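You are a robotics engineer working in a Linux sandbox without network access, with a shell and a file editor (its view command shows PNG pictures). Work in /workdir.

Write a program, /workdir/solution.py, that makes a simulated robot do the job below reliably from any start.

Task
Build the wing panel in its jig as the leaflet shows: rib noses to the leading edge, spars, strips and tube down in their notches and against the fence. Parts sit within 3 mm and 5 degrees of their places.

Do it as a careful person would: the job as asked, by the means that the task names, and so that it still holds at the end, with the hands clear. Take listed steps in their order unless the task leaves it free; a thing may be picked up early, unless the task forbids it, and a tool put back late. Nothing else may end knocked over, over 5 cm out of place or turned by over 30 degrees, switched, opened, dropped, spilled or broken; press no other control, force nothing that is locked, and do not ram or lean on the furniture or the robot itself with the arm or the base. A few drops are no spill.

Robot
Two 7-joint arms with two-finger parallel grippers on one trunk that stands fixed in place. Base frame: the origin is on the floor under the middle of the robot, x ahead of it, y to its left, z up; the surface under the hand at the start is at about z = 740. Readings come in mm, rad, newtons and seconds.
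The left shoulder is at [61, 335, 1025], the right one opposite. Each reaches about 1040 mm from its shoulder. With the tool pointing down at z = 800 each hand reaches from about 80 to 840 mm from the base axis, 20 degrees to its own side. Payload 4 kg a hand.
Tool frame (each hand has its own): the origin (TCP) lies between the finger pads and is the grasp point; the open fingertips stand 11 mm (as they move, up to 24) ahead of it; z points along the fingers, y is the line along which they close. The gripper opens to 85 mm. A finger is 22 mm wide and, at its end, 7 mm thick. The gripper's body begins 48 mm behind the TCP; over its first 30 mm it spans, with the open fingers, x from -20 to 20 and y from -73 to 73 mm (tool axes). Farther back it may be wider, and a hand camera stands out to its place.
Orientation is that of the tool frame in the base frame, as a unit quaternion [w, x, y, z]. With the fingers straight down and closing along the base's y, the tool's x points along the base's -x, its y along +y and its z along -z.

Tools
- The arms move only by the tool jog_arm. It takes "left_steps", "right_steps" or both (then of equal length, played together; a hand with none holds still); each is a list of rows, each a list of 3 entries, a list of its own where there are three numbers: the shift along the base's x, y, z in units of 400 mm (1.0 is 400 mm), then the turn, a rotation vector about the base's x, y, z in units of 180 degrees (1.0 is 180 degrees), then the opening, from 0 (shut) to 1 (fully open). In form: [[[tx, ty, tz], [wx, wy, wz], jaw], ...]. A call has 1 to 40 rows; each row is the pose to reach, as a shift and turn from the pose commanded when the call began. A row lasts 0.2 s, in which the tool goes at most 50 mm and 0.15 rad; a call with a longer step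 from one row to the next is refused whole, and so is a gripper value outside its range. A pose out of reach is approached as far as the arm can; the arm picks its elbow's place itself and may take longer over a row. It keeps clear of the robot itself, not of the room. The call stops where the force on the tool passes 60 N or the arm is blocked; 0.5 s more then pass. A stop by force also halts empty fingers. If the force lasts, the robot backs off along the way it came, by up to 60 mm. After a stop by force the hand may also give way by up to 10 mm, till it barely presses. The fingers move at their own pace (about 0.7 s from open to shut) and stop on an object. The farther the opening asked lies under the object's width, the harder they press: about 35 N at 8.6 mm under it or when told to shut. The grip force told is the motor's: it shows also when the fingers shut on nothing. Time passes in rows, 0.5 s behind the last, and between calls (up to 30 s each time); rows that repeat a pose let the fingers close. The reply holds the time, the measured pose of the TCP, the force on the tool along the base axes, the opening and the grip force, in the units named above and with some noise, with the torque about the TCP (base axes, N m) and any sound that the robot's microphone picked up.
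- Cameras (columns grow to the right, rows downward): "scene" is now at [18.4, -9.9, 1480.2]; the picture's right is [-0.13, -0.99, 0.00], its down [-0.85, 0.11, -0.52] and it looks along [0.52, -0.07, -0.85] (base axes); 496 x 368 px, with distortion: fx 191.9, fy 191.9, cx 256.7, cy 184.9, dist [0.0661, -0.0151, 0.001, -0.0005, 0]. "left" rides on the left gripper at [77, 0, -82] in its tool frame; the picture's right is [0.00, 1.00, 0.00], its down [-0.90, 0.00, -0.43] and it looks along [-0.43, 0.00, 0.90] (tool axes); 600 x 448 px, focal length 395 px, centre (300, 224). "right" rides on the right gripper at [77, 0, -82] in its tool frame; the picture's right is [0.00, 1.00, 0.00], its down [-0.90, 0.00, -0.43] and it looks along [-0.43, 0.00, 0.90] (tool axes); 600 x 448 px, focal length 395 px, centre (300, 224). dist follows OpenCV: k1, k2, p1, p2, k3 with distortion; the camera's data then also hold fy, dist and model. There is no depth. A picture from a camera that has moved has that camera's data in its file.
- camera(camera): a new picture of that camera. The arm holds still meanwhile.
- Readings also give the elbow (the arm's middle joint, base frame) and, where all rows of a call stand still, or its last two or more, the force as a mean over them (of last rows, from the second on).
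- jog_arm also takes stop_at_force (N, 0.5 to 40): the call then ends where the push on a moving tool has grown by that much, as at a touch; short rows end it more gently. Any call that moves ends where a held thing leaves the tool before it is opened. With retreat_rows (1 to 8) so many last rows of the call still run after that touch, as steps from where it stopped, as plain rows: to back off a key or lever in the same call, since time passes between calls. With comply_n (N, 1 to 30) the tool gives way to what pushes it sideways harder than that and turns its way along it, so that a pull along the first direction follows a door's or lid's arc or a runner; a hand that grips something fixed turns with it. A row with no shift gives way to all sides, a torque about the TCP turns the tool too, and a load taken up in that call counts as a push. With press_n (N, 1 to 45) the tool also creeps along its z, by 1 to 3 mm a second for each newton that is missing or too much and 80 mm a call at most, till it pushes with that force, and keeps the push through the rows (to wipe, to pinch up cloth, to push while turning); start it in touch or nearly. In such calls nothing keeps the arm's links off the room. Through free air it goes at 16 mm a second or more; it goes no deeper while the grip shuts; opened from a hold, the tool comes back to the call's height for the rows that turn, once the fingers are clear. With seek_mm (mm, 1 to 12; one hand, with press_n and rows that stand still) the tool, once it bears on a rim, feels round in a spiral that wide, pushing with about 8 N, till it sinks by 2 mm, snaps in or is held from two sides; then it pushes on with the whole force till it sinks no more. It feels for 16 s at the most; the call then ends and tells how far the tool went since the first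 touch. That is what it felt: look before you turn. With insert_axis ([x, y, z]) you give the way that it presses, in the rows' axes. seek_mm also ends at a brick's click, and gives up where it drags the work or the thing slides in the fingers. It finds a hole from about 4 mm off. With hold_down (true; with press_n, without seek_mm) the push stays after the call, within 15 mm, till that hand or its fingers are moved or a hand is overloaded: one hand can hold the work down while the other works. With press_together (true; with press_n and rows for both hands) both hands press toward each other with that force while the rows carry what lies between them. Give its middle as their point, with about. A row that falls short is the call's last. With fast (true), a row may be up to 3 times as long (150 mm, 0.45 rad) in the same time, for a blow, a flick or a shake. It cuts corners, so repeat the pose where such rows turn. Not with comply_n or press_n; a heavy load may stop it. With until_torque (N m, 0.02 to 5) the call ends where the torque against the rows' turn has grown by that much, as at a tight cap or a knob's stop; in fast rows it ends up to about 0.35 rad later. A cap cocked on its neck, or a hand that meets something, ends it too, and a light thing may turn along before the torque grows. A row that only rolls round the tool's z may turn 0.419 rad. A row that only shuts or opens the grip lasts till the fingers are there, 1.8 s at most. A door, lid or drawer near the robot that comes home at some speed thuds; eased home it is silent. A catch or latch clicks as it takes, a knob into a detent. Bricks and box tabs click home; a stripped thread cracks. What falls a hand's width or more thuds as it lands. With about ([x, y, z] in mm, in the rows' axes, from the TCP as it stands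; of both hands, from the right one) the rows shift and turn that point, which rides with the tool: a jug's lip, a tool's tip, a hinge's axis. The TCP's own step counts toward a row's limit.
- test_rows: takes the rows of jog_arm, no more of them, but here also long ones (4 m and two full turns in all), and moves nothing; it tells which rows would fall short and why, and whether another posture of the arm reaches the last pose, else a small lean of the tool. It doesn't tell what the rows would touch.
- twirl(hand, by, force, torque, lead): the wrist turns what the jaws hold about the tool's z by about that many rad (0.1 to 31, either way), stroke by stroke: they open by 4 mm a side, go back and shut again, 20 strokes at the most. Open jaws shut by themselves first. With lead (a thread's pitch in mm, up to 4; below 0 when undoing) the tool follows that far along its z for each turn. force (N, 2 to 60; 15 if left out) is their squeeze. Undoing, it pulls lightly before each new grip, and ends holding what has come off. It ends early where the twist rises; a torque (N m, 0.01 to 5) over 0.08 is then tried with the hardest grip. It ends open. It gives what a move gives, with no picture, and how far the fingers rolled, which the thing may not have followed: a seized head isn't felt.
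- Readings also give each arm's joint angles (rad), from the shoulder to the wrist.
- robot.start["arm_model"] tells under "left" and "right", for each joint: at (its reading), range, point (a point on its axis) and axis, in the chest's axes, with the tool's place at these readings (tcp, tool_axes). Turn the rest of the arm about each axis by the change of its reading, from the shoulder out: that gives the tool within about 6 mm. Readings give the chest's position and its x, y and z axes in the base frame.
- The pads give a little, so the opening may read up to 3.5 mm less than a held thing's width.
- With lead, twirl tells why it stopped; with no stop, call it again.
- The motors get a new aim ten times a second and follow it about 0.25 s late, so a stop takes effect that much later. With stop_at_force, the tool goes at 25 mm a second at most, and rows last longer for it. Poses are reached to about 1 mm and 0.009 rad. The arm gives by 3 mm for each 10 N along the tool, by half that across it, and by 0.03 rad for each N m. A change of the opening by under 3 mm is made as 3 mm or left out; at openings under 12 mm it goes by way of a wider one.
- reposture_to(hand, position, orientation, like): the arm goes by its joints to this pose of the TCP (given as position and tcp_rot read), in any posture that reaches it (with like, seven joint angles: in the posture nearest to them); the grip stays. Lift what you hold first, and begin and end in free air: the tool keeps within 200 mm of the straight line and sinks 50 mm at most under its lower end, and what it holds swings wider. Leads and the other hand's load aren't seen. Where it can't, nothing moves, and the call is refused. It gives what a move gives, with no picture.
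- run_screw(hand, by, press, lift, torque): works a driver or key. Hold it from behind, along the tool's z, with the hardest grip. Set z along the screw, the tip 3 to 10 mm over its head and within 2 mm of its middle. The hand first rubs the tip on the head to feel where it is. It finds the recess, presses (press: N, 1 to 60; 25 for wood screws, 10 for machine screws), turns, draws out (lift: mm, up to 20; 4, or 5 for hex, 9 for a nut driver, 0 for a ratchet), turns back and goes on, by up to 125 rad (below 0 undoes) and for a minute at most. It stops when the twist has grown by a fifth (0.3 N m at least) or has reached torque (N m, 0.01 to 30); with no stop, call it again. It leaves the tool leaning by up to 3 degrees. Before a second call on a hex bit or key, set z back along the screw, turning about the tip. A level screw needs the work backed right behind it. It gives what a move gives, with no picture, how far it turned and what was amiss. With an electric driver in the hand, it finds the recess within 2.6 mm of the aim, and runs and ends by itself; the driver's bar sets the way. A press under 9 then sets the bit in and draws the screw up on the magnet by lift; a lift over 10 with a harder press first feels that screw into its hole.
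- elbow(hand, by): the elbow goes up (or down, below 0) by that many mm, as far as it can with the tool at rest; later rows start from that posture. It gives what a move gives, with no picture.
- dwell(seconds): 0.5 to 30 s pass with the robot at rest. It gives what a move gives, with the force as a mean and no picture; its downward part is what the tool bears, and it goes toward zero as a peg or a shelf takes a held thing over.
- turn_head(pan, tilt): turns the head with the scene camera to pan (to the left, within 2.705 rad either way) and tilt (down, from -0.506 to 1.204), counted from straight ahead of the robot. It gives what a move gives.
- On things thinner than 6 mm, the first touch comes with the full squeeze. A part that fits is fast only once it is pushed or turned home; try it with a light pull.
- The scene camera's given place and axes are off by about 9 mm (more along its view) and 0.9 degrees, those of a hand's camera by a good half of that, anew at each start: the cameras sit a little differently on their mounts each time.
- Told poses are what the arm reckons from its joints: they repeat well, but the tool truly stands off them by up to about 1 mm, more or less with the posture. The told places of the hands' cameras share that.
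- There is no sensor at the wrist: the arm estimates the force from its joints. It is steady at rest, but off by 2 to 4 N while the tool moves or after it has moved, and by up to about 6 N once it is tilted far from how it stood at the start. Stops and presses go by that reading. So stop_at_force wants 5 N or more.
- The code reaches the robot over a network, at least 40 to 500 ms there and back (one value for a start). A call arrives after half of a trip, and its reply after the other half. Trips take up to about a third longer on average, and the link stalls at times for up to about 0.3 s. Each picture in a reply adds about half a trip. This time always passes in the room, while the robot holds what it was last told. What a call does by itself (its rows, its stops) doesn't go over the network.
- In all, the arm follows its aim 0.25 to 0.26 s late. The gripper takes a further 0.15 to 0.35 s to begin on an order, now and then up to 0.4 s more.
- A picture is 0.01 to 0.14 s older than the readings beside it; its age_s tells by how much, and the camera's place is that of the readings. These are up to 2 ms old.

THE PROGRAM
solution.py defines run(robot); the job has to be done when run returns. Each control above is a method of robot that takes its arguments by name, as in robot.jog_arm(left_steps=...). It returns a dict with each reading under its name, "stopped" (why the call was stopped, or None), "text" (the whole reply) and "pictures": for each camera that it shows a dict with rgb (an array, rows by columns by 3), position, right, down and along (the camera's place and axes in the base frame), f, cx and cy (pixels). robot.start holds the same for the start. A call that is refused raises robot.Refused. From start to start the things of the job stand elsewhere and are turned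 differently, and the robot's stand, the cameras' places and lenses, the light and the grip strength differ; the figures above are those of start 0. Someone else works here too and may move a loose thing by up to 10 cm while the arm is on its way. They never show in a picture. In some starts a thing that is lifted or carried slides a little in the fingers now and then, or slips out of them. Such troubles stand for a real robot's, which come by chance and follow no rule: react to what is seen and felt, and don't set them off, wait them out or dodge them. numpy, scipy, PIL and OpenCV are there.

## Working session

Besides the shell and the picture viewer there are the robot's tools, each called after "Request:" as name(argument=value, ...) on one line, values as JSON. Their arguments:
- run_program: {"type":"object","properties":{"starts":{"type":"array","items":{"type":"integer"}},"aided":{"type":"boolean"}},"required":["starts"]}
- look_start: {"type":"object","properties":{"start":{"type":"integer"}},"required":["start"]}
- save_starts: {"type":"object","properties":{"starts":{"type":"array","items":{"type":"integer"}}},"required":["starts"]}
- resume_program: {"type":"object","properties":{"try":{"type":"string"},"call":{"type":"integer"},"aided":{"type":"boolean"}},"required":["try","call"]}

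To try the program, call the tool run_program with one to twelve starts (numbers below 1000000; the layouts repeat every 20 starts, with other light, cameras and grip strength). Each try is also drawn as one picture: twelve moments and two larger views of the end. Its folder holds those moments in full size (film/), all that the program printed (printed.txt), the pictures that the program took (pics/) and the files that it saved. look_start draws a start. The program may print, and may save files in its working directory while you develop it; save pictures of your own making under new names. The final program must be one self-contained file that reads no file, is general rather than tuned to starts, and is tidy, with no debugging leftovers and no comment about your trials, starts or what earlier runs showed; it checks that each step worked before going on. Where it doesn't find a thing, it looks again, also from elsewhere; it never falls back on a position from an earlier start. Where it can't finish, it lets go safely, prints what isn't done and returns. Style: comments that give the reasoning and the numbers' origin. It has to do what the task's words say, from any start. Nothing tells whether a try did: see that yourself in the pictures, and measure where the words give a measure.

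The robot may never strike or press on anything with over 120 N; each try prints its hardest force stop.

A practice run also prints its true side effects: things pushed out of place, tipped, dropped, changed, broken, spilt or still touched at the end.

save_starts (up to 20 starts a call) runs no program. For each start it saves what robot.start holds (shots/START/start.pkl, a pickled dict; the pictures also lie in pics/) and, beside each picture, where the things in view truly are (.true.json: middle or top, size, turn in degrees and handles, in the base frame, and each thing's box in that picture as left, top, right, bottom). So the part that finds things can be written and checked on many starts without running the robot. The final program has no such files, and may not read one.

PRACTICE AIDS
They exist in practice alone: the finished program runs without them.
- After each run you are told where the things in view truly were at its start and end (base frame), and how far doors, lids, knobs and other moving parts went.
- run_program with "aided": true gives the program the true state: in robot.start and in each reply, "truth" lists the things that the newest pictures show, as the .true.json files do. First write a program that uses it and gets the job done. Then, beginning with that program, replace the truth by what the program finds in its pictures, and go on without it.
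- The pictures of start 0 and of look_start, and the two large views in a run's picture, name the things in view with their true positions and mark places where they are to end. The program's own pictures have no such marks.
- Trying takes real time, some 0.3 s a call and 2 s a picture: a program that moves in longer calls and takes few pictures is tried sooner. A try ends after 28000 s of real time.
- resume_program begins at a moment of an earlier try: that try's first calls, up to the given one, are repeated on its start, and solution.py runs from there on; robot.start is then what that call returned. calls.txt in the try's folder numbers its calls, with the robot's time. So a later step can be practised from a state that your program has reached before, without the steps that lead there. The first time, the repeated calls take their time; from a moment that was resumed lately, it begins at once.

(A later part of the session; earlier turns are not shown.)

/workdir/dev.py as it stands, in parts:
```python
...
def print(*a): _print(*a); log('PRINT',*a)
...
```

View /workdir/runs/029_start202/film.png

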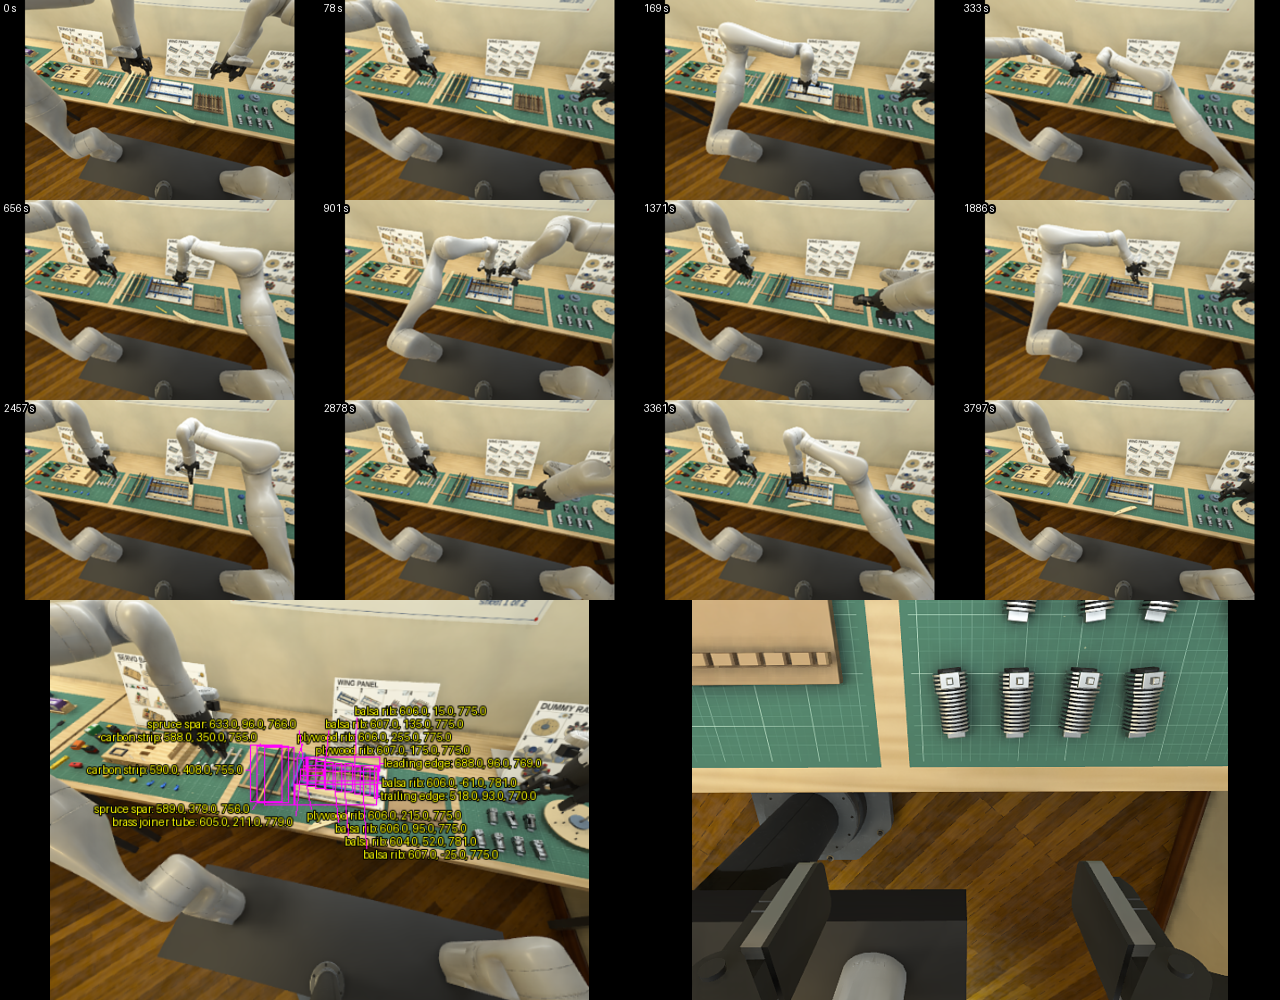

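```bash
cd /workdir; ls runs/029_start202 runs/029_start202/film; ls runs/029_start202/pics | wc -l; cat t50.py; head -20 runs/029_start202/calls.txt
```

```text
runs/029_start202:
calls.txt
film
film.png
pics
printed.txt
solution.py

runs/029_start202/film:
00_0s.png
01_78s.png
02_169s.png
03_333s.png
04_656s.png
05_901s.png
06_1371s.png
07_1886s.png
08_2457s.png
09_2878s.png
10_3361s.png
11_3797s.png
774
import pickle,sys,numpy as np
from scipy.spatial.transform import Rotation
np.set_printoptions(precision=1,suppress=True,linewidth=200)
run,a,b=sys.argv[1],int(sys.argv[2]),int(sys.argv[3])
D=pickle.load(open(f'runs/{run}/data.pkl','rb'))
for c in D['calls']:
    if a<=c['n']<=b:
        kw=c['kw']; rep=c['rep']
        side=kw.get('hand') or ([k[:-6] for k in kw if k.endswith('_steps')] or [kw.get('camera')])[0]
        if c['call']=='camera': print(c['n'],'camera',side); continue
        rows=kw.get(side+'_steps')
        print(c['n'],c['step'],c['call'],side,len(rows) if rows else np.array(kw['position']),np.array(rows[-1][0])*400 if rows else np.degrees(kw['like']).round(),(np.array(rows[-1][1])*180).round() if rows else '','->',np.array(rep[side+'_position']),np.degrees(rep[side+'_joint angles']).round(),rep[side+'_width'],str(rep.get('stopped'))[:60])
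1 9.1 s reposture_to
2 18.6 s reposture_to
3 18.9 s camera
4 24.3 s reposture_to
5 25.8 s jog_arm
6 26.1 s camera
7 29.5 s reposture_to
8 31.0 s jog_arm
9 31.3 s camera
10 37.1 s reposture_to
11 38.5 s jog_arm
12 38.9 s camera
13 45.7 s reposture_to
14 47.1 s jog_arm
15 47.4 s camera
16 52.0 s jog_arm
17 59.7 s reposture_to
18 61.1 s jog_arm
19 61.4 s camera
20 65.2 s reposture_to
```

```bash
cd /workdir
cat > sheet.py <<'E'
import sys,glob,os
from PIL import Image, ImageDraw
pat=sys.argv[1]; out=sys.argv[2]
runs=sorted(glob.glob('runs/'+pat))
ims=[]
for r in runs:
    p=sorted(glob.glob(r+'/pics/*.png'),key=lambda s:int(os.path.basename(s).split('_')[0]))[-1]
    im=Image.open(p).convert('RGB').resize((450,336)); ImageDraw.Draw(im).text((4,4),r[5:]+' '+os.path.basename(p),fill=(255,0,0)); ims.append(im)
W=4;H=(len(ims)+W-1)//W
S=Image.new('RGB',(450*W,336*H))
for i,im in enumerate(ims): S.paste(im,(450*(i%W),336*(i//W)))
S.save(out)
E
python sheet.py '029*' /tmp/s029.png; ls runs/029_start202/pics | sed -n '1,6p;230,250p'; awk '$2>1150 && $2<1420' runs/029_start202/calls.txt | tr '\n' ';'
```

```text
000_left.json
000_left.png
000_right.json
000_right.png
000_scene.json
000_scene.png
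1311_right.png
1314_right.json
1314_right.png
1317_right.json
1317_right.png
1322_left.json
1322_left.png
1325_left.json
1325_left.png
1328_left.json
1328_left.png
1331_left.json
1331_left.png
1334_left.json
1334_left.png
1337_left.json
1337_left.png
1340_left.json
1340_left.png
1343_left.json
1343_left.png
511 1156.5 s reposture_to;512 1158.0 s jog_arm;513 1158.3 s camera;514 1163.1 s jog_arm;515 1164.4 s jog_arm;516 1164.7 s camera;517 1166.5 s jog_arm;518 1168.7 s jog_arm;519 1170.7 s jog_arm;520 1172.1 s jog_arm;521 1173.6 s jog_arm;522 1175.2 s jog_arm;523 1176.3 s jog_arm;524 1177.3 s jog_arm;525 1183.7 s reposture_to;526 1186.3 s jog_arm;527 1186.6 s camera;528 1191.5 s reposture_to;529 1192.9 s jog_arm;530 1193.3 s camera;531 1198.2 s reposture_to;532 1199.6 s jog_arm;533 1200.0 s camera;534 1227.1 s reposture_to;535 1228.5 s jog_arm;536 1228.9 s camera;537 1232.5 s reposture_to;538 1234.0 s jog_arm;539 1234.3 s camera;540 1237.2 s reposture_to;541 1238.6 s jog_arm;542 1238.9 s camera;543 1240.2 s jog_arm;544 1244.1 s reposture_to;545 1245.5 s jog_arm;546 1245.8 s camera;547 1259.9 s reposture_to;548 1261.4 s jog_arm;549 1261.7 s camera;550 1265.2 s reposture_to;551 1266.7 s jog_arm;552 1267.1 s camera;553 1269.9 s reposture_to;554 1271.3 s jog_arm;555 1271.7 s camera;556 1273.0 s jog_arm;557 1276.6 s reposture_to;558 1278.2 s jog_arm;559 1278.5 s camera;560 1291.3 s reposture_to;561 1292.7 s jog_arm;562 1293.1 s camera;563 1296.5 s reposture_to;564 1297.9 s jog_arm;565 1298.3 s camera;566 1300.9 s reposture_to;567 1302.4 s jog_arm;568 1302.8 s camera;569 1306.5 s reposture_to;570 1308.0 s jog_arm;571 1308.3 s camera;572 1325.1 s reposture_to;573 1326.5 s jog_arm;574 1326.9 s camera;575 1337.3 s reposture_to;576 1338.7 s jog_arm;577 1339.0 s camera;578 1347.9 s reposture_to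;579 1349.3 s jog_arm;580 1349.7 s camera;581 1360.6 s reposture_to;582 1362.0 s jog_arm;583 1362.3 s camera;584 1371.1 s reposture_to;585 1372.5 s jog_arm;586 1372.9 s camera;587 1383.5 s reposture_to;588 1385.0 s jog_arm;589 1385.3 s camera;590 1394.4 s reposture_to;591 1395.8 s jog_arm;592 1396.2 s camera;593 1408.0 s reposture_to;594 1409.5 s jog_arm;595 1409.8 s camera;596 1416.7 s reposture_to;597 1418.1 s jog_arm;598 1418.4 s camera;
```

View /tmp/s029.png

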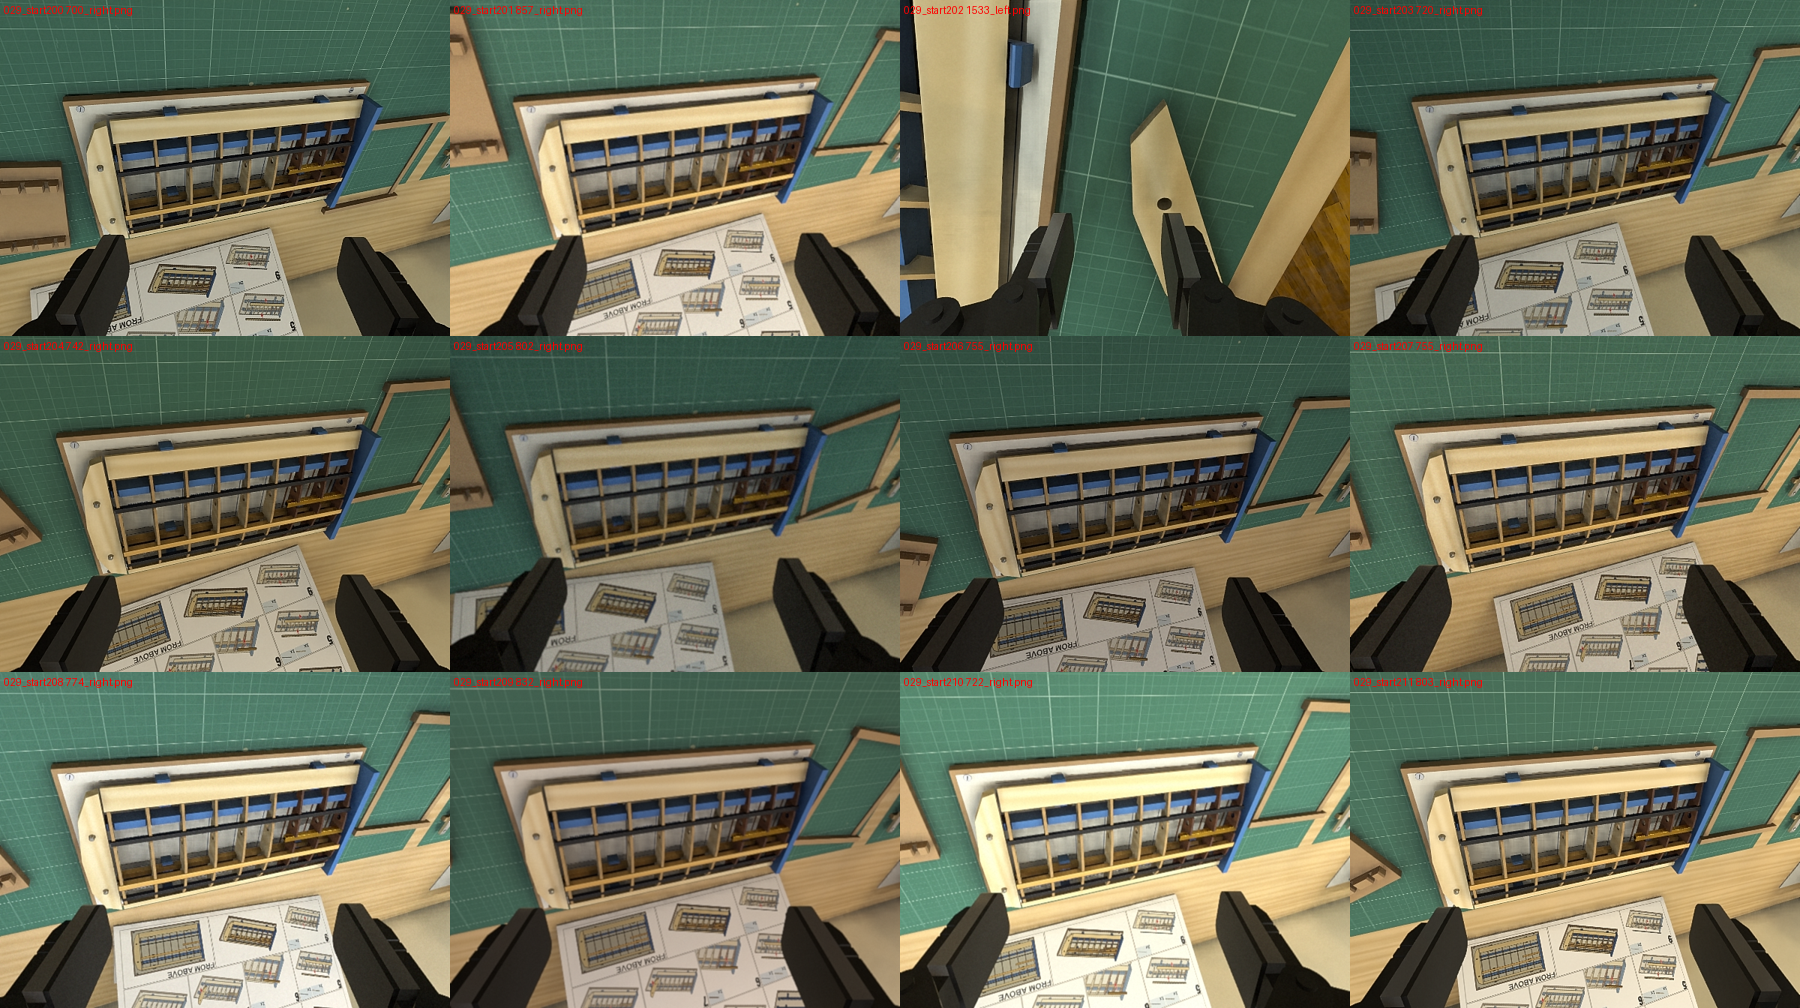

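```bash
cd /workdir && cat > sheet2.py <<'E'
import sys,glob,os
from PIL import Image, ImageDraw
run=sys.argv[1]; out=sys.argv[2]; a,b=int(sys.argv[3]),int(sys.argv[4]); step=int(sys.argv[5]) if len(sys.argv)>5 else 1
W=int(sys.argv[6]) if len(sys.argv)>6 else 5
P=sorted(glob.glob(f'runs/{run}/pics/*.png'),key=lambda s:int(os.path.basename(s).split('_')[0]))
P=[p for p in P if a<=int(os.path.basename(p).split('_')[0])<=b][::step]
w=1800//W;h=w*448//600
S=Image.new('RGB',(w*W,h*((len(P)+W-1)//W)))
for i,p in enumerate(P):
    im=Image.open(p).convert('RGB').resize((w,h)); ImageDraw.Draw(im).text((4,4),os.path.basename(p),fill=(255,0,0)); S.paste(im,(w*(i%W),h*(i//W)))
S.save(out); print(len(P))
E
ls runs/029_start202/pics | grep png | sort -n | awk -F_ '$1>540{printf "%s ",$0}' | sed 's/.png//g; s/_right/r/g; s/_left/l/g'; python sheet2.py 029_start202 /tmp/a.png 555 640
```

```text
554r 555l 564r 567r 570r 573r 585r 588r 591r 594r 597r 601r 605r 608r 611r 614r 618r 621r 624r 628r 631r 634r 637r 640r 643r 647r 650r 653r 656r 659r 662r 665r 668r 673l 676l 679l 682l 685l 688l 692l 695l 698l 702l 705l 708l 711l 714l 718l 722r 732l 733r 743r 746r 749r 752r 755r 758r 761r 764r 768r 771r 774r 777r 780r 783r 786r 789r 792r 795r 798r 801r 805r 808r 811r 814r 817r 820r 824l 827l 830l 833l 836l 840l 843l 847r 850r 853r 856r 860l 863l 866l 869l 873r 883r 886r 889r 892r 895r 898r 901r 904r 907r 910r 913r 917r 920r 923r 926r 929r 932r 935r 939r 942r 945r 948r 951r 954r 957r 962l 965l 968l 971l 974l 977l 980l 983l 986l 989l 992l 996r 999r 1003r 1007r 1010r 1019r 1022r 1025r 1028r 1031r 1034r 1037r 1040r 1043r 1046r 1049r 1053r 1056r 1059r 1062r 1065r 1068r 1071r 1075r 1078r 1081r 1084r 1087r 1090r 1093r 1097l 1100l 1103l 1107l 1110l 1113l 1116l 1119l 1122l 1125l 1128l 1131l 1134l 1137l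 1140l 1144r 1153r 1156r 1160r 1163r 1166r 1169r 1172r 1175r 1178r 1181r 1184r 1187r 1190r 1193r 1196r 1199r 1202r 1205r 1208r 1212r 1215r 1218r 1221r 1224r 1227r 1230r 1234l 1237l 1240l 1243l 1246l 1249l 1252l 1255l 1258l 1261l 1264l 1268l 1271l 1274l 1277l 1281l 1299r 1311r 1314r 1317r 1322l 1325l 1328l 1331l 1334l 1337l 1340l 1343l 1346l 1349l 1352l 1356l 1360r 1363r 1366r 1369r 1372r 1375r 1378r 1382r 1385r 1388r 1391r 1394r 1397r 1401l 1404l 1407l 1410l 1413l 1416l 1419l 1422l 1425l 1428l 1432l 1435l 1438l 1441l 1444l 1449r 1466r 1469r 1472r 1475r 1478r 1481r 1484r 1487r 1490r 1493r 1496r 1499r 1502r 1505r 1508r 1511r 1516l 1519l 1523l 1527l 1533l 23
```

View /tmp/a.png

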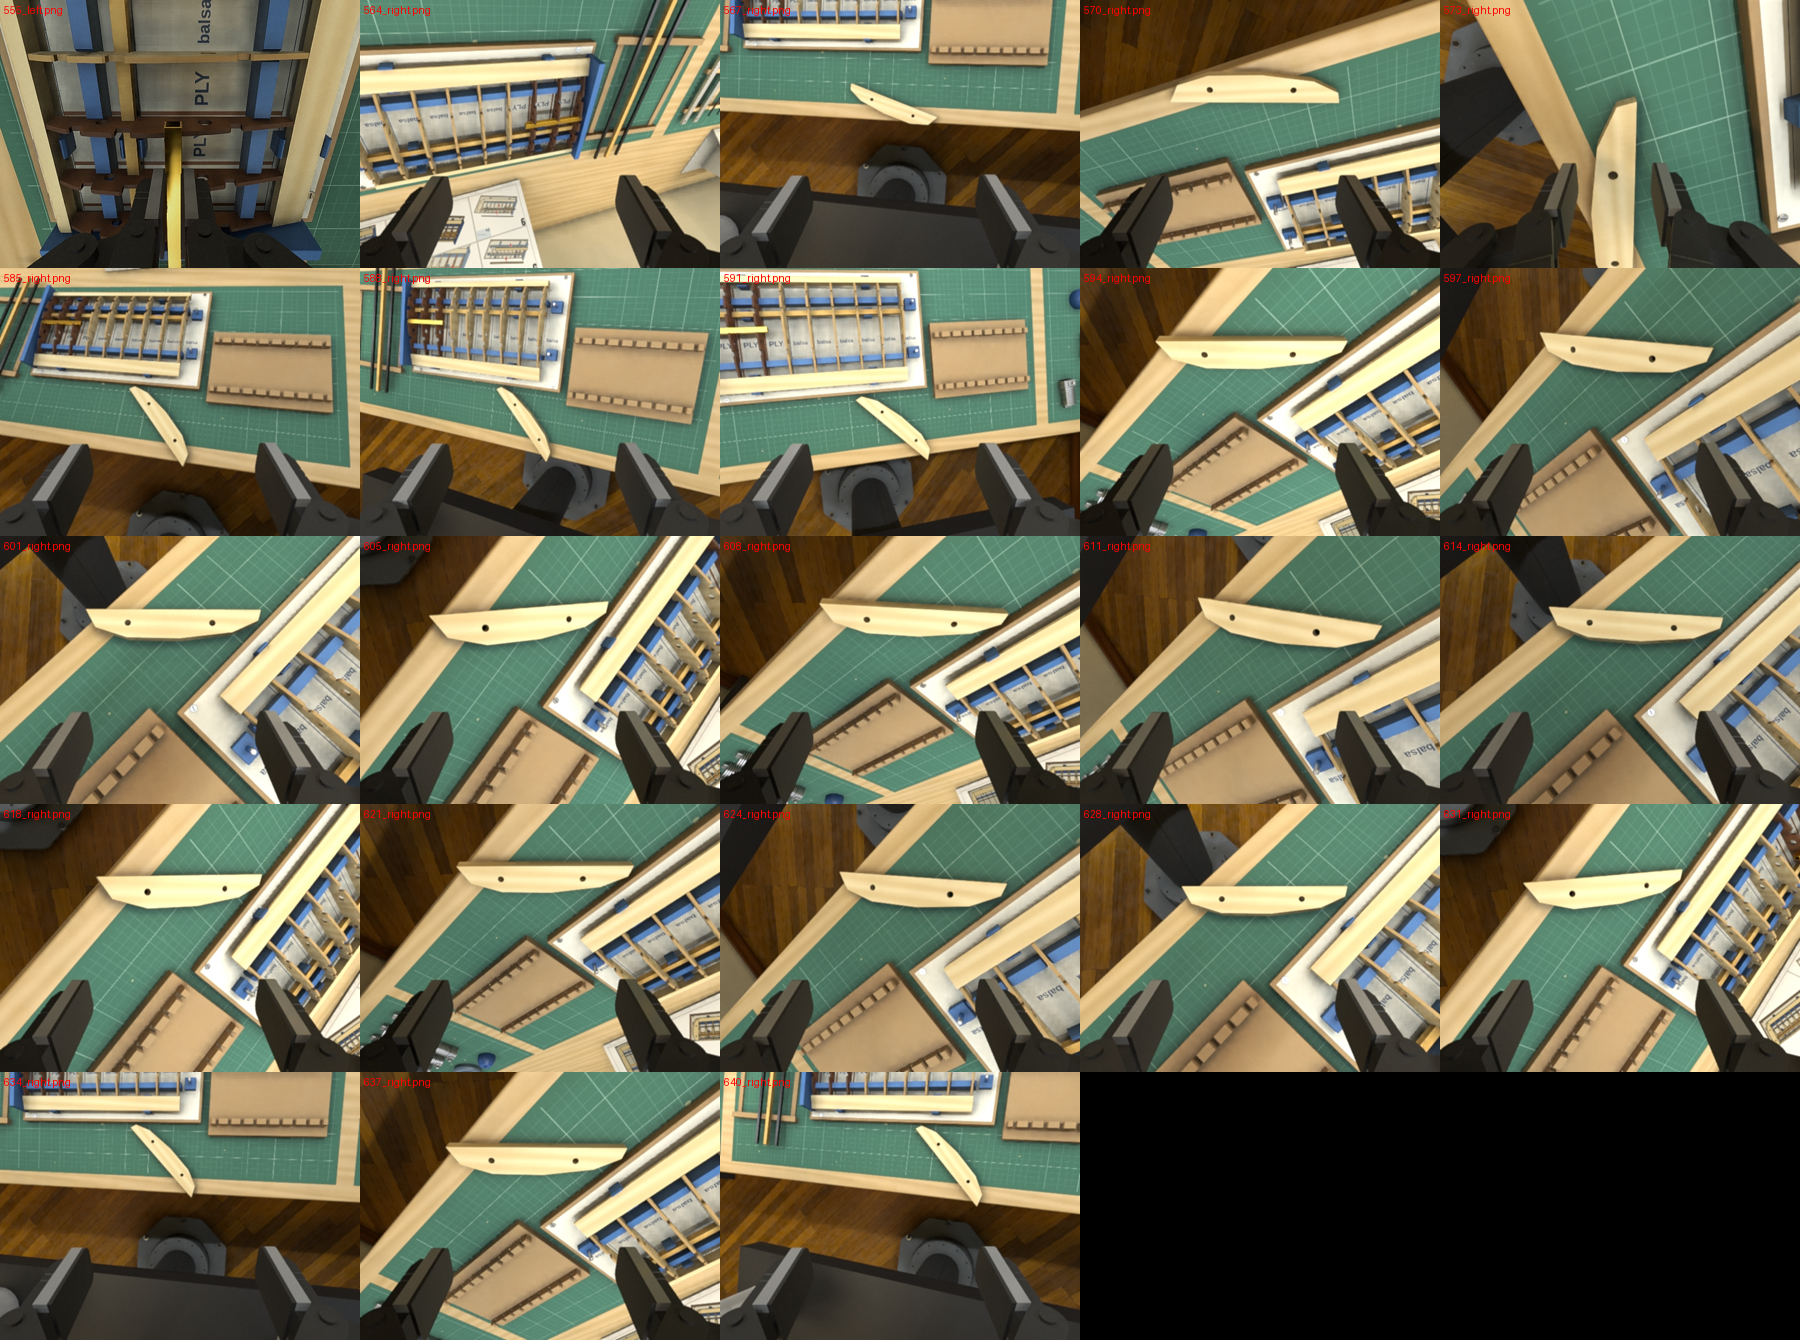

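```bash
cd /workdir && python sheet2.py 029_start202 /tmp/a.png 714 765 1 4; cat src/f_parts.py; cat src/d_stray.py
```

```text
13


# ---------------------------------------------------------------------------------------------
# The leaflet's steps.
# ---------------------------------------------------------------------------------------------
CARRY = 64.0        # a carried part's underside above the plan: 24 over the fence
HOVER = 50.0        # where it is measured: near the plan's lines, but clear of all if it has slid


class Stock:
    """Where a kind of part is laid out: the hand on that side, the middle and half size of the
    area, the height above the table, and the turns in which the parts usually lie."""

    def __init__(self, side, middle, half, rest, angles):
        self.side, self.half, self.angles = side, np.array(half, float), angles
        self.middle = np.array([*middle, rest - BOARD])


RACK = Stock("right", (-20, -380), (200, 200), 15.3, np.arange(-45, 46, 2))
RAILS = Stock("left", (0, 330), (190, 170), 12.3, np.arange(60, 121, 1))
STOCKS = {"ply": RACK, "balsa": RACK, "spar": RAILS, "strip": RAILS, "leading": RAILS,
          "trailing": RAILS,
          "tube": Stock("left", (-190, 60), (140, 330), 0, np.arange(0, 180, 3)),
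          "tip": Stock("right", (-190, -160), (140, 330), 0, np.arange(0, 360, 3))}


class Part:
    """A part and how to handle it. place is its pose in the jig. The fingers may take it at any
    of the spots along it, best first, their tips coming down to toe above its underside. In the
    jig the tips have to stay above floor; if need be the part slides the rest."""

    def __init__(self, name, kind, place, spots, toe, floor=2.0):
        self.name, self.kind, self.place = name, kind, place
        self.spots, self.toe, self.floor = spots, toe, floor
        self.solid, self.stock = SOLIDS[kind], STOCKS[kind]
        self.stick, self.rib = self.solid.long == 1, kind in ("ply", "balsa")
        self.carry = HOVER if self.rib else CARRY       # a rib does not pass over the fence
        # The ways to lay it in one place, rolled and end for end, and those that look the same.
        spine, corners = self.solid.spine, self.solid.corners
        self.variants = [spine @ Pose(R=turn("zx", (about, roll))) @ spine.inv
                         for roll in (0, 90, 180, 270) for about in (0, 180)]
        self.symmetries = [variant for variant in self.variants
                           if cKDTree(corners).query(variant(corners))[0].max() < 0.1]
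        self.keyed = len(self.symmetries) < len(self.variants)
        # Spots that will do for lifting it or handing it over.
        self.holds = 0.3 * np.array([0, 1, -1, 2, -2, 3, -3]) * self.solid.box[1][self.solid.long]

    def doubt(self, along=0.0, across=0.0, up=0.0, roll=0.0, pitch=0.0, yaw=0.0, side=0):
        """Freedoms for fit_solid, named as the part lies with that side up."""
        axes = np.abs(np.rint(self.solid.spine.R @ turn("x", side)))
        return np.r_[axes @ (along, across, up), axes @ (roll, pitch, yaw)]

    def heading(self, pose):
        return (pose @ self.solid.spine).yaw

    def distance(self, a, b):
        """How far the corner that moves most lies apart in two poses."""
        corners = self.solid.corners
        return min(np.linalg.norm((a @ same)(corners) - b(corners), axis=1).max()
                   for same in self.symmetries)

    def in_stock(self, pose):
        """Whether it rests as it was laid out."""
        return any(at.R[2, 2] > 0.96 and abs(at.p[2] - self.stock.middle[2]) < 3
                   for at in (pose @ same for same in self.symmetries))


class Grip:
    """A way to hold a part: at a spot along it, from its top (side 0) or from so many degrees
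    round it. With hand 180 the camera is on the other side; lean and roll tilt the hand."""

    def __init__(self, part, spot, side=0, hand=0, lean=0, roll=0):
        self.side = side
        self.final = side == 0 and spot in part.spots       # it can be put in with this grip
        self.flat = part.rib and side % 180 != 0            # a toppled rib, taken by its edges
        frame = Pose(spot * np.eye(3)[part.solid.long], part.solid.spine.R @ turn("x", side))
        section = frame.inv(part.solid.points)
        section = section[np.abs(section[:, 0]) < 11]
        low, high = section.min(0), section.max(0)
        _, self.width, height = high - low
        # Slanted faces, as the tip has, need more room; a rib that has toppled in the rack has
        # little between its neighbours.
        room = 14 if part.kind == "tip" else 5.5 if self.flat else 9
        self.opening = self.width + room + 0.45 * abs(roll)
        toe = min(part.toe, max(height - 8, 1.2)) if side == 0 else max(height - 13, -3)
        # How much higher the fingers may stay if they meet something.
        self.spare = height - toe - min(5, height / 2)
        axes = turn("x", roll) @ hand_axes(hand, lean)
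        # The pad's middle, 9 mm behind its tip, is at the spot and its lowest corner at toe.
        pad = np.array([0, (low[1] + high[1]) / 2,
                        low[2] + toe + 11 * abs(axes[2, 0]) - 9 * axes[2, 2]])
        self.point, self.up = frame(pad), frame.R @ turn("x", roll)[:, 2]
        self.tool = frame @ Pose(pad - (FINGERTIP - 9) * axes[:, 2], axes)
        # Where the fingertips are clear of any part, and well back from there.
        self.over = self.tool.shifted(32 * self.up)
        self.away = self.over @ Pose((0, 0, -70))

    def clears(self, other):
        """Whether two hands can hold the part with these grips at once, and come and go."""
        pairs = [(self.tool, other.tool), (self.over, other.tool), (self.tool, other.over)]
        return not any(inside((b.inv @ a)(hand_points(self.opening)), hand_boxes(other.opening), 10)
                       for a, b in pairs)


def leaflet():
    """The parts in the leaflet's order."""
    y = FENCE_Y - 165.0             # the middle of a stick whose end is at the fence
    bays = [20, 60, -20, -60]       # midway between two ribs, and near a stick's middle
    crest = [13, 38, -12]           # where a rib is high and has no notch
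    ends = [62, -35, -60]
    # The fence stands 5 mm from the first rib and the last rib 5 mm from the tip, too near for a
    # finger: it stays above them. The tip is held at its rear, where that rib is lowest. The
    # finger at the lower spar thickens upward and would meet the front comb.
    return ([Part("lower spar", "spar", level(27, y, BED), bays, 1.0, floor=14.5),
             Part("rib 1", "ply", level(0, STATIONS[0], BED), crest, 16.5, floor=FENCE_TOP + 1)]
            + [Part(f"rib {k + 1}", "ply" if k < 3 else "balsa", level(0, STATIONS[k], BED),
                    crest + ends, 14.0, floor=20.5) for k in range(1, 9)]
            + [Part("leading edge", "leading", level(81.5, y, BED), bays, 0.0),
               Part("trailing edge", "trailing", level(-88, y, BED), bays, -4.0),
               Part("joiner tube", "tube", level(-1, y + 115, BED + 13), [-16, 24], 1.2),
               Part("wing tip", "tip", level(0, -181.5, BED), [-64], 3.5, floor=26.0),
               Part("top spar", "spar", level(27, y, BED + 19.7), bays, -3.0),
               Part("front strip", "strip", level(55, y, BED + 17.3), bays, -3.0),
               Part("rear strip", "strip", level(-38, y, BED + 13.3), bays, -3.0)])


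# ---------------------------------------------------------------------------------------------
# Finding a part that has fallen and may lie anyhow, from several views.
# ---------------------------------------------------------------------------------------------
def changes(view, before):
    """How surely each pixel differs from an earlier picture from nearly the same place."""
    rays = view.rays(np.moveaxis(np.indices(view.rgb.shape[:2])[::-1], 0, -1))
    uv = before.pixels(view.camera.p - rays * view.camera.p[2] / np.minimum(rays[..., 2:], -0.01))
    now, then = (cv2.GaussianBlur(each.tone, (0, 0), 0.7) for each in (view, before))
    then = cv2.remap(then, uv.astype(np.float32), None, cv2.INTER_LINEAR,
                     borderMode=cv2.BORDER_REPLICATE)
    then *= np.median(now / then, (0, 1))
    # What a shift by a pixel explains is no change.
    excess = np.maximum(now - cv2.dilate(then, None), cv2.erode(then, None) - now).clip(0)
    return np.clip(np.linalg.norm(excess, axis=2) / 0.03 - 0.3, 0, 1)


class Clues:
    """Where a view shows the outline of something that has a kind's colour, is none of the known
    things (pose, solid) and, if there is a picture from before, is new: a map for each of 16
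    directions that the outline may face."""

    def __init__(self, view, kind, known, before=None):
        self.view = view
        down, right = np.gradient(cv2.GaussianBlur(view.tone, (0, 0), 0.8), axis=(0, 1))
        like = 0.2 + 0.8 * likeness(view, view.rgb, kind, fallen=True)
        if before is not None:
            like *= 0.1 + 0.9 * changes(view, before)
        maps = []
        for angle in np.arange(16) * np.pi / 8:
            c, s = np.cos(angle), np.sin(angle)
            edge = (np.linalg.norm(c * right + s * down, axis=2)
                    - 2 * np.linalg.norm(c * down - s * right, axis=2))
            within, without = (cv2.warpAffine(like, np.array([[1, 0, k * c], [0, 1, k * s]]),
                                              like.shape[::-1]) for k in (1.7, -2))
            clue = np.clip(edge / 0.025, 0, 1) * within * (1 - 0.3 * without)
            maps.append(cv2.GaussianBlur(clue, (0, 0), 0.8))
        # What cannot be seen speaks neither for nor against a part.
        seen = np.pad(view.clear()[3:-3, 3:-3], 3)
        self.maps = np.where(seen, maps, 0.15).astype(np.float32)
        explained = np.zeros(self.maps.shape, bool)
        for pose, solid in known:
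            points, tangents = solid.edges(view, pose)
            seen = view.camera.inv @ pose
            for way in (1, -1):
                explained[self.cells(seen(points),
                                     way * np.cross(seen(points), tangents @ seen.R.T))] = True
        explained = maximum_filter(explained, (3, 5, 5), mode="wrap")
        self.maps[explained] = np.minimum(self.maps[explained], 0.15)

    def cells(self, points, normals):
        """The maps' cells for outlines at points that face along normals (in the camera's axes)."""
        uv = self.view.f * points[..., :2] / points[..., 2:] + self.view.centre
        u, v = (np.clip(np.rint(uv[..., k]), 0, self.maps.shape[2 - k] - 1).astype(int)
                for k in (0, 1))
        facing = np.rint(np.arctan2(normals[..., 1], normals[..., 0]) * 8 / np.pi).astype(int)
        return facing % 16, v, u

    def at(self, points, normals):
        return self.maps[self.cells(points, normals)]

    def along(self, a, b):
        """The mean clue on the lines from the points a to the points b, on their better side."""
        a, b = (self.view.camera.inv(end)[:, None] for end in (a, b))
        points, normals = a + (b - a) * np.linspace(0.05, 0.95, 8)[:, None], np.cross(a, b)
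        return np.maximum(self.at(points, normals).mean(1), self.at(points, -normals).mean(1))

    def rate(self, solid, R, p):
        """The mean clue on the solid's outline, for many poses (axes R, origins p) at once."""
        some = slice(None, None, len(solid.points) // 90 | 1)
        points, tangents, faces = solid.points[some], solid.tangents[some], solid.faces[some]
        eyes = ((self.view.camera.p - p)[:, None] @ R)[:, 0]
        # The outline runs where one face turns toward the eye and the other away.
        front, back = (eyes @ faces[:, k].T > (points * faces[:, k]).sum(1) for k in (0, 1))
        pose, edge = np.nonzero(front != back)
        sight = points[edge] - eyes[pose]
        normals = np.cross(sight, tangents[edge])
        normals *= np.sign((normals * faces.sum(1)[edge]).sum(1, keepdims=True))
        seen = np.stack([sight, normals], 1) @ (R.transpose(0, 2, 1) @ self.view.camera.R)[pose]
        return np.bincount(pose, self.at(seen[:, 0], seen[:, 1])) / np.bincount(pose)


def straight_edges(clues, known, count=80):
    """Straight edges of the right colour in space, as pairs of ends: each one that a view shows
    is set at the heights at which the other views show it too. Those that run along the known
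    points are left out."""
    heights = np.arange(-BOARD, 65, 1.5)
    heights = np.stack(np.meshgrid(heights, heights), -1).reshape(-1, 2, 1)
    found = []
    for clue in clues:
        view = clue.view
        # Wood stands out from the mat in red, and from the plan in blue.
        for channel in (0, 2):
            segments = cv2.createLineSegmentDetector().detect(
                np.ascontiguousarray(view.rgb[..., channel], np.uint8))[0]
            for uv in () if segments is None else segments.reshape(-1, 2, 2):
                length = np.linalg.norm(uv[1] - uv[0])
                rays = view.rays(uv)
                if length < 12 or clue.along(*(view.camera.p + rays[:, None]))[0] < 0.3:
                    continue
                eye = view.camera.p
                a, b = np.moveaxis(eye + rays * (heights - eye[2]) / rays[:, 2:], 1, 0)
                lying = np.abs(b - a)[:, 2] < 0.6 * np.linalg.norm(b - a, axis=1)
                a, b = a[lying], b[lying]
                score = np.mean([other.along(a, b) for other in clues], 0)
                best = score.argmax()
                found.append((score[best] + 0.1 * np.log(length), a[best], b[best]))
    edges, known = [], cKDTree(known)
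    for _, a, b in sorted(found, key=lambda edge: -edge[0]):
        if len(edges) < count and known.query(np.linspace(a, b, 5))[0].max() > 3 and all(
                np.linalg.norm(np.cross([a - c, b - c], d - c), axis=1).max()
                > 1.5 * np.linalg.norm(d - c) for c, d in edges):
            edges.append((a, b))
    return edges


def rate(clues, solid, R, p):
    """The mean clue over all views. No part lies in the table, and one that falls so short a way
    seldom turns over."""
    sunk = (R[:, 2] @ solid.corners.T).min(1) + p[:, 2] < -BOARD - 4
    return (np.mean([clue.rate(solid, R, p) for clue in clues], 0) - sunk
            - 0.1 * np.maximum(-R[:, 2, 2], 0))


def scatter(clues, solid, pose, shifts, turns, keep):
    """The best of the poses shifted and turned from this one in the axes of the solid's spine, as
    (score, pose)."""
    spine = pose @ solid.spine
    R = spine.R @ turns.as_matrix() @ solid.spine.R.T
    p = spine(shifts) - R @ solid.spine.p
    score = rate(clues, solid, R, p)
    return [(float(score[k]), Pose(p[k], R[k])) for k in np.argsort(-score)[:keep]]


def climb(clues, solid, pose, random):
    """The nearest peak of the score, by random steps that get smaller."""
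    tilt = np.degrees(2 / solid.box[1][solid.long])
    for size in np.geomspace(1, 0.15, 14):
        steps = random.normal(size=(70, 6)) * (random.random((70, 6)) < 0.4)
        steps *= size * np.array([10, 2, 2, 12, tilt, tilt])
        steps[0] = 0
        turns = Rotation.from_rotvec(steps[:, 3:], degrees=True)
        score, pose = scatter(clues, solid, pose, steps[:, :3], turns, 1)[0]
    return score, pose


def spins(random, count):
    """Turns about x by any angle, half of them also end for end."""
    angles = np.c_[random.choice((0, 180), count), random.uniform(0, 360, count)]
    return Rotation.from_euler("zx", angles, degrees=True)


def distinct(found, solid, known):
    """The finds best first, without those that lie at a better one or among the known points."""
    kept, known = [], cKDTree(known)
    for score, pose in sorted(found, key=lambda find: -find[0]):
        if (not any(solid.meets(pose, better) for _, better in kept)
                and (known.query(pose(solid.points))[0] < 3.5).mean() < 0.4):
            kept.append((score, pose))
    return kept


def find_strays(clues, solid, known):
    """Solids in any pose, as (score, pose), best first."""
    random = np.random.default_rng(0)
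    # Lay a point of one of the solid's long edges on each edge found, at any roll about it.
    frames = np.stack([solid.tangents, solid.faces[:, 0],
                       np.cross(solid.tangents, solid.faces[:, 0])], 1)
    lengthwise = np.flatnonzero(np.abs(solid.tangents[:, solid.long]) > 0.95)
    seeds = []
    for a, b in straight_edges(clues, known):
        rows = random.choice(lengthwise, 1500)
        R = Rotation.align_vectors([b - a], [(1, 0, 0)])[0] * spins(random, 1500)
        R = R.as_matrix() @ frames[rows]
        p = (a + b) / 2 - (R @ solid.points[rows, :, None])[..., 0]
        score = rate(clues, solid, R, p)
        seeds += [(score[k], Pose(p[k], R[k])) for k in np.argsort(score)[-2:]]
    seeds.sort(key=lambda seed: -seed[0])
    return distinct([climb(clues, solid, pose, random) for _, pose in seeds[:60]], solid, known)


def refine_stray(clues, solid, pose):
    """The best pose about this one, rolled and turned end for end as it may be."""
    random = np.random.default_rng(0)
    shifts = random.normal(size=(12000, 3)) * (10, 2.5, 2.5)
    seeds = scatter(clues, solid, pose, shifts, spins(random, 12000), 20) + [(0, pose)]
    return max((climb(clues, solid, seed, random) for _, seed in seeds), key=lambda find: find[0])
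```

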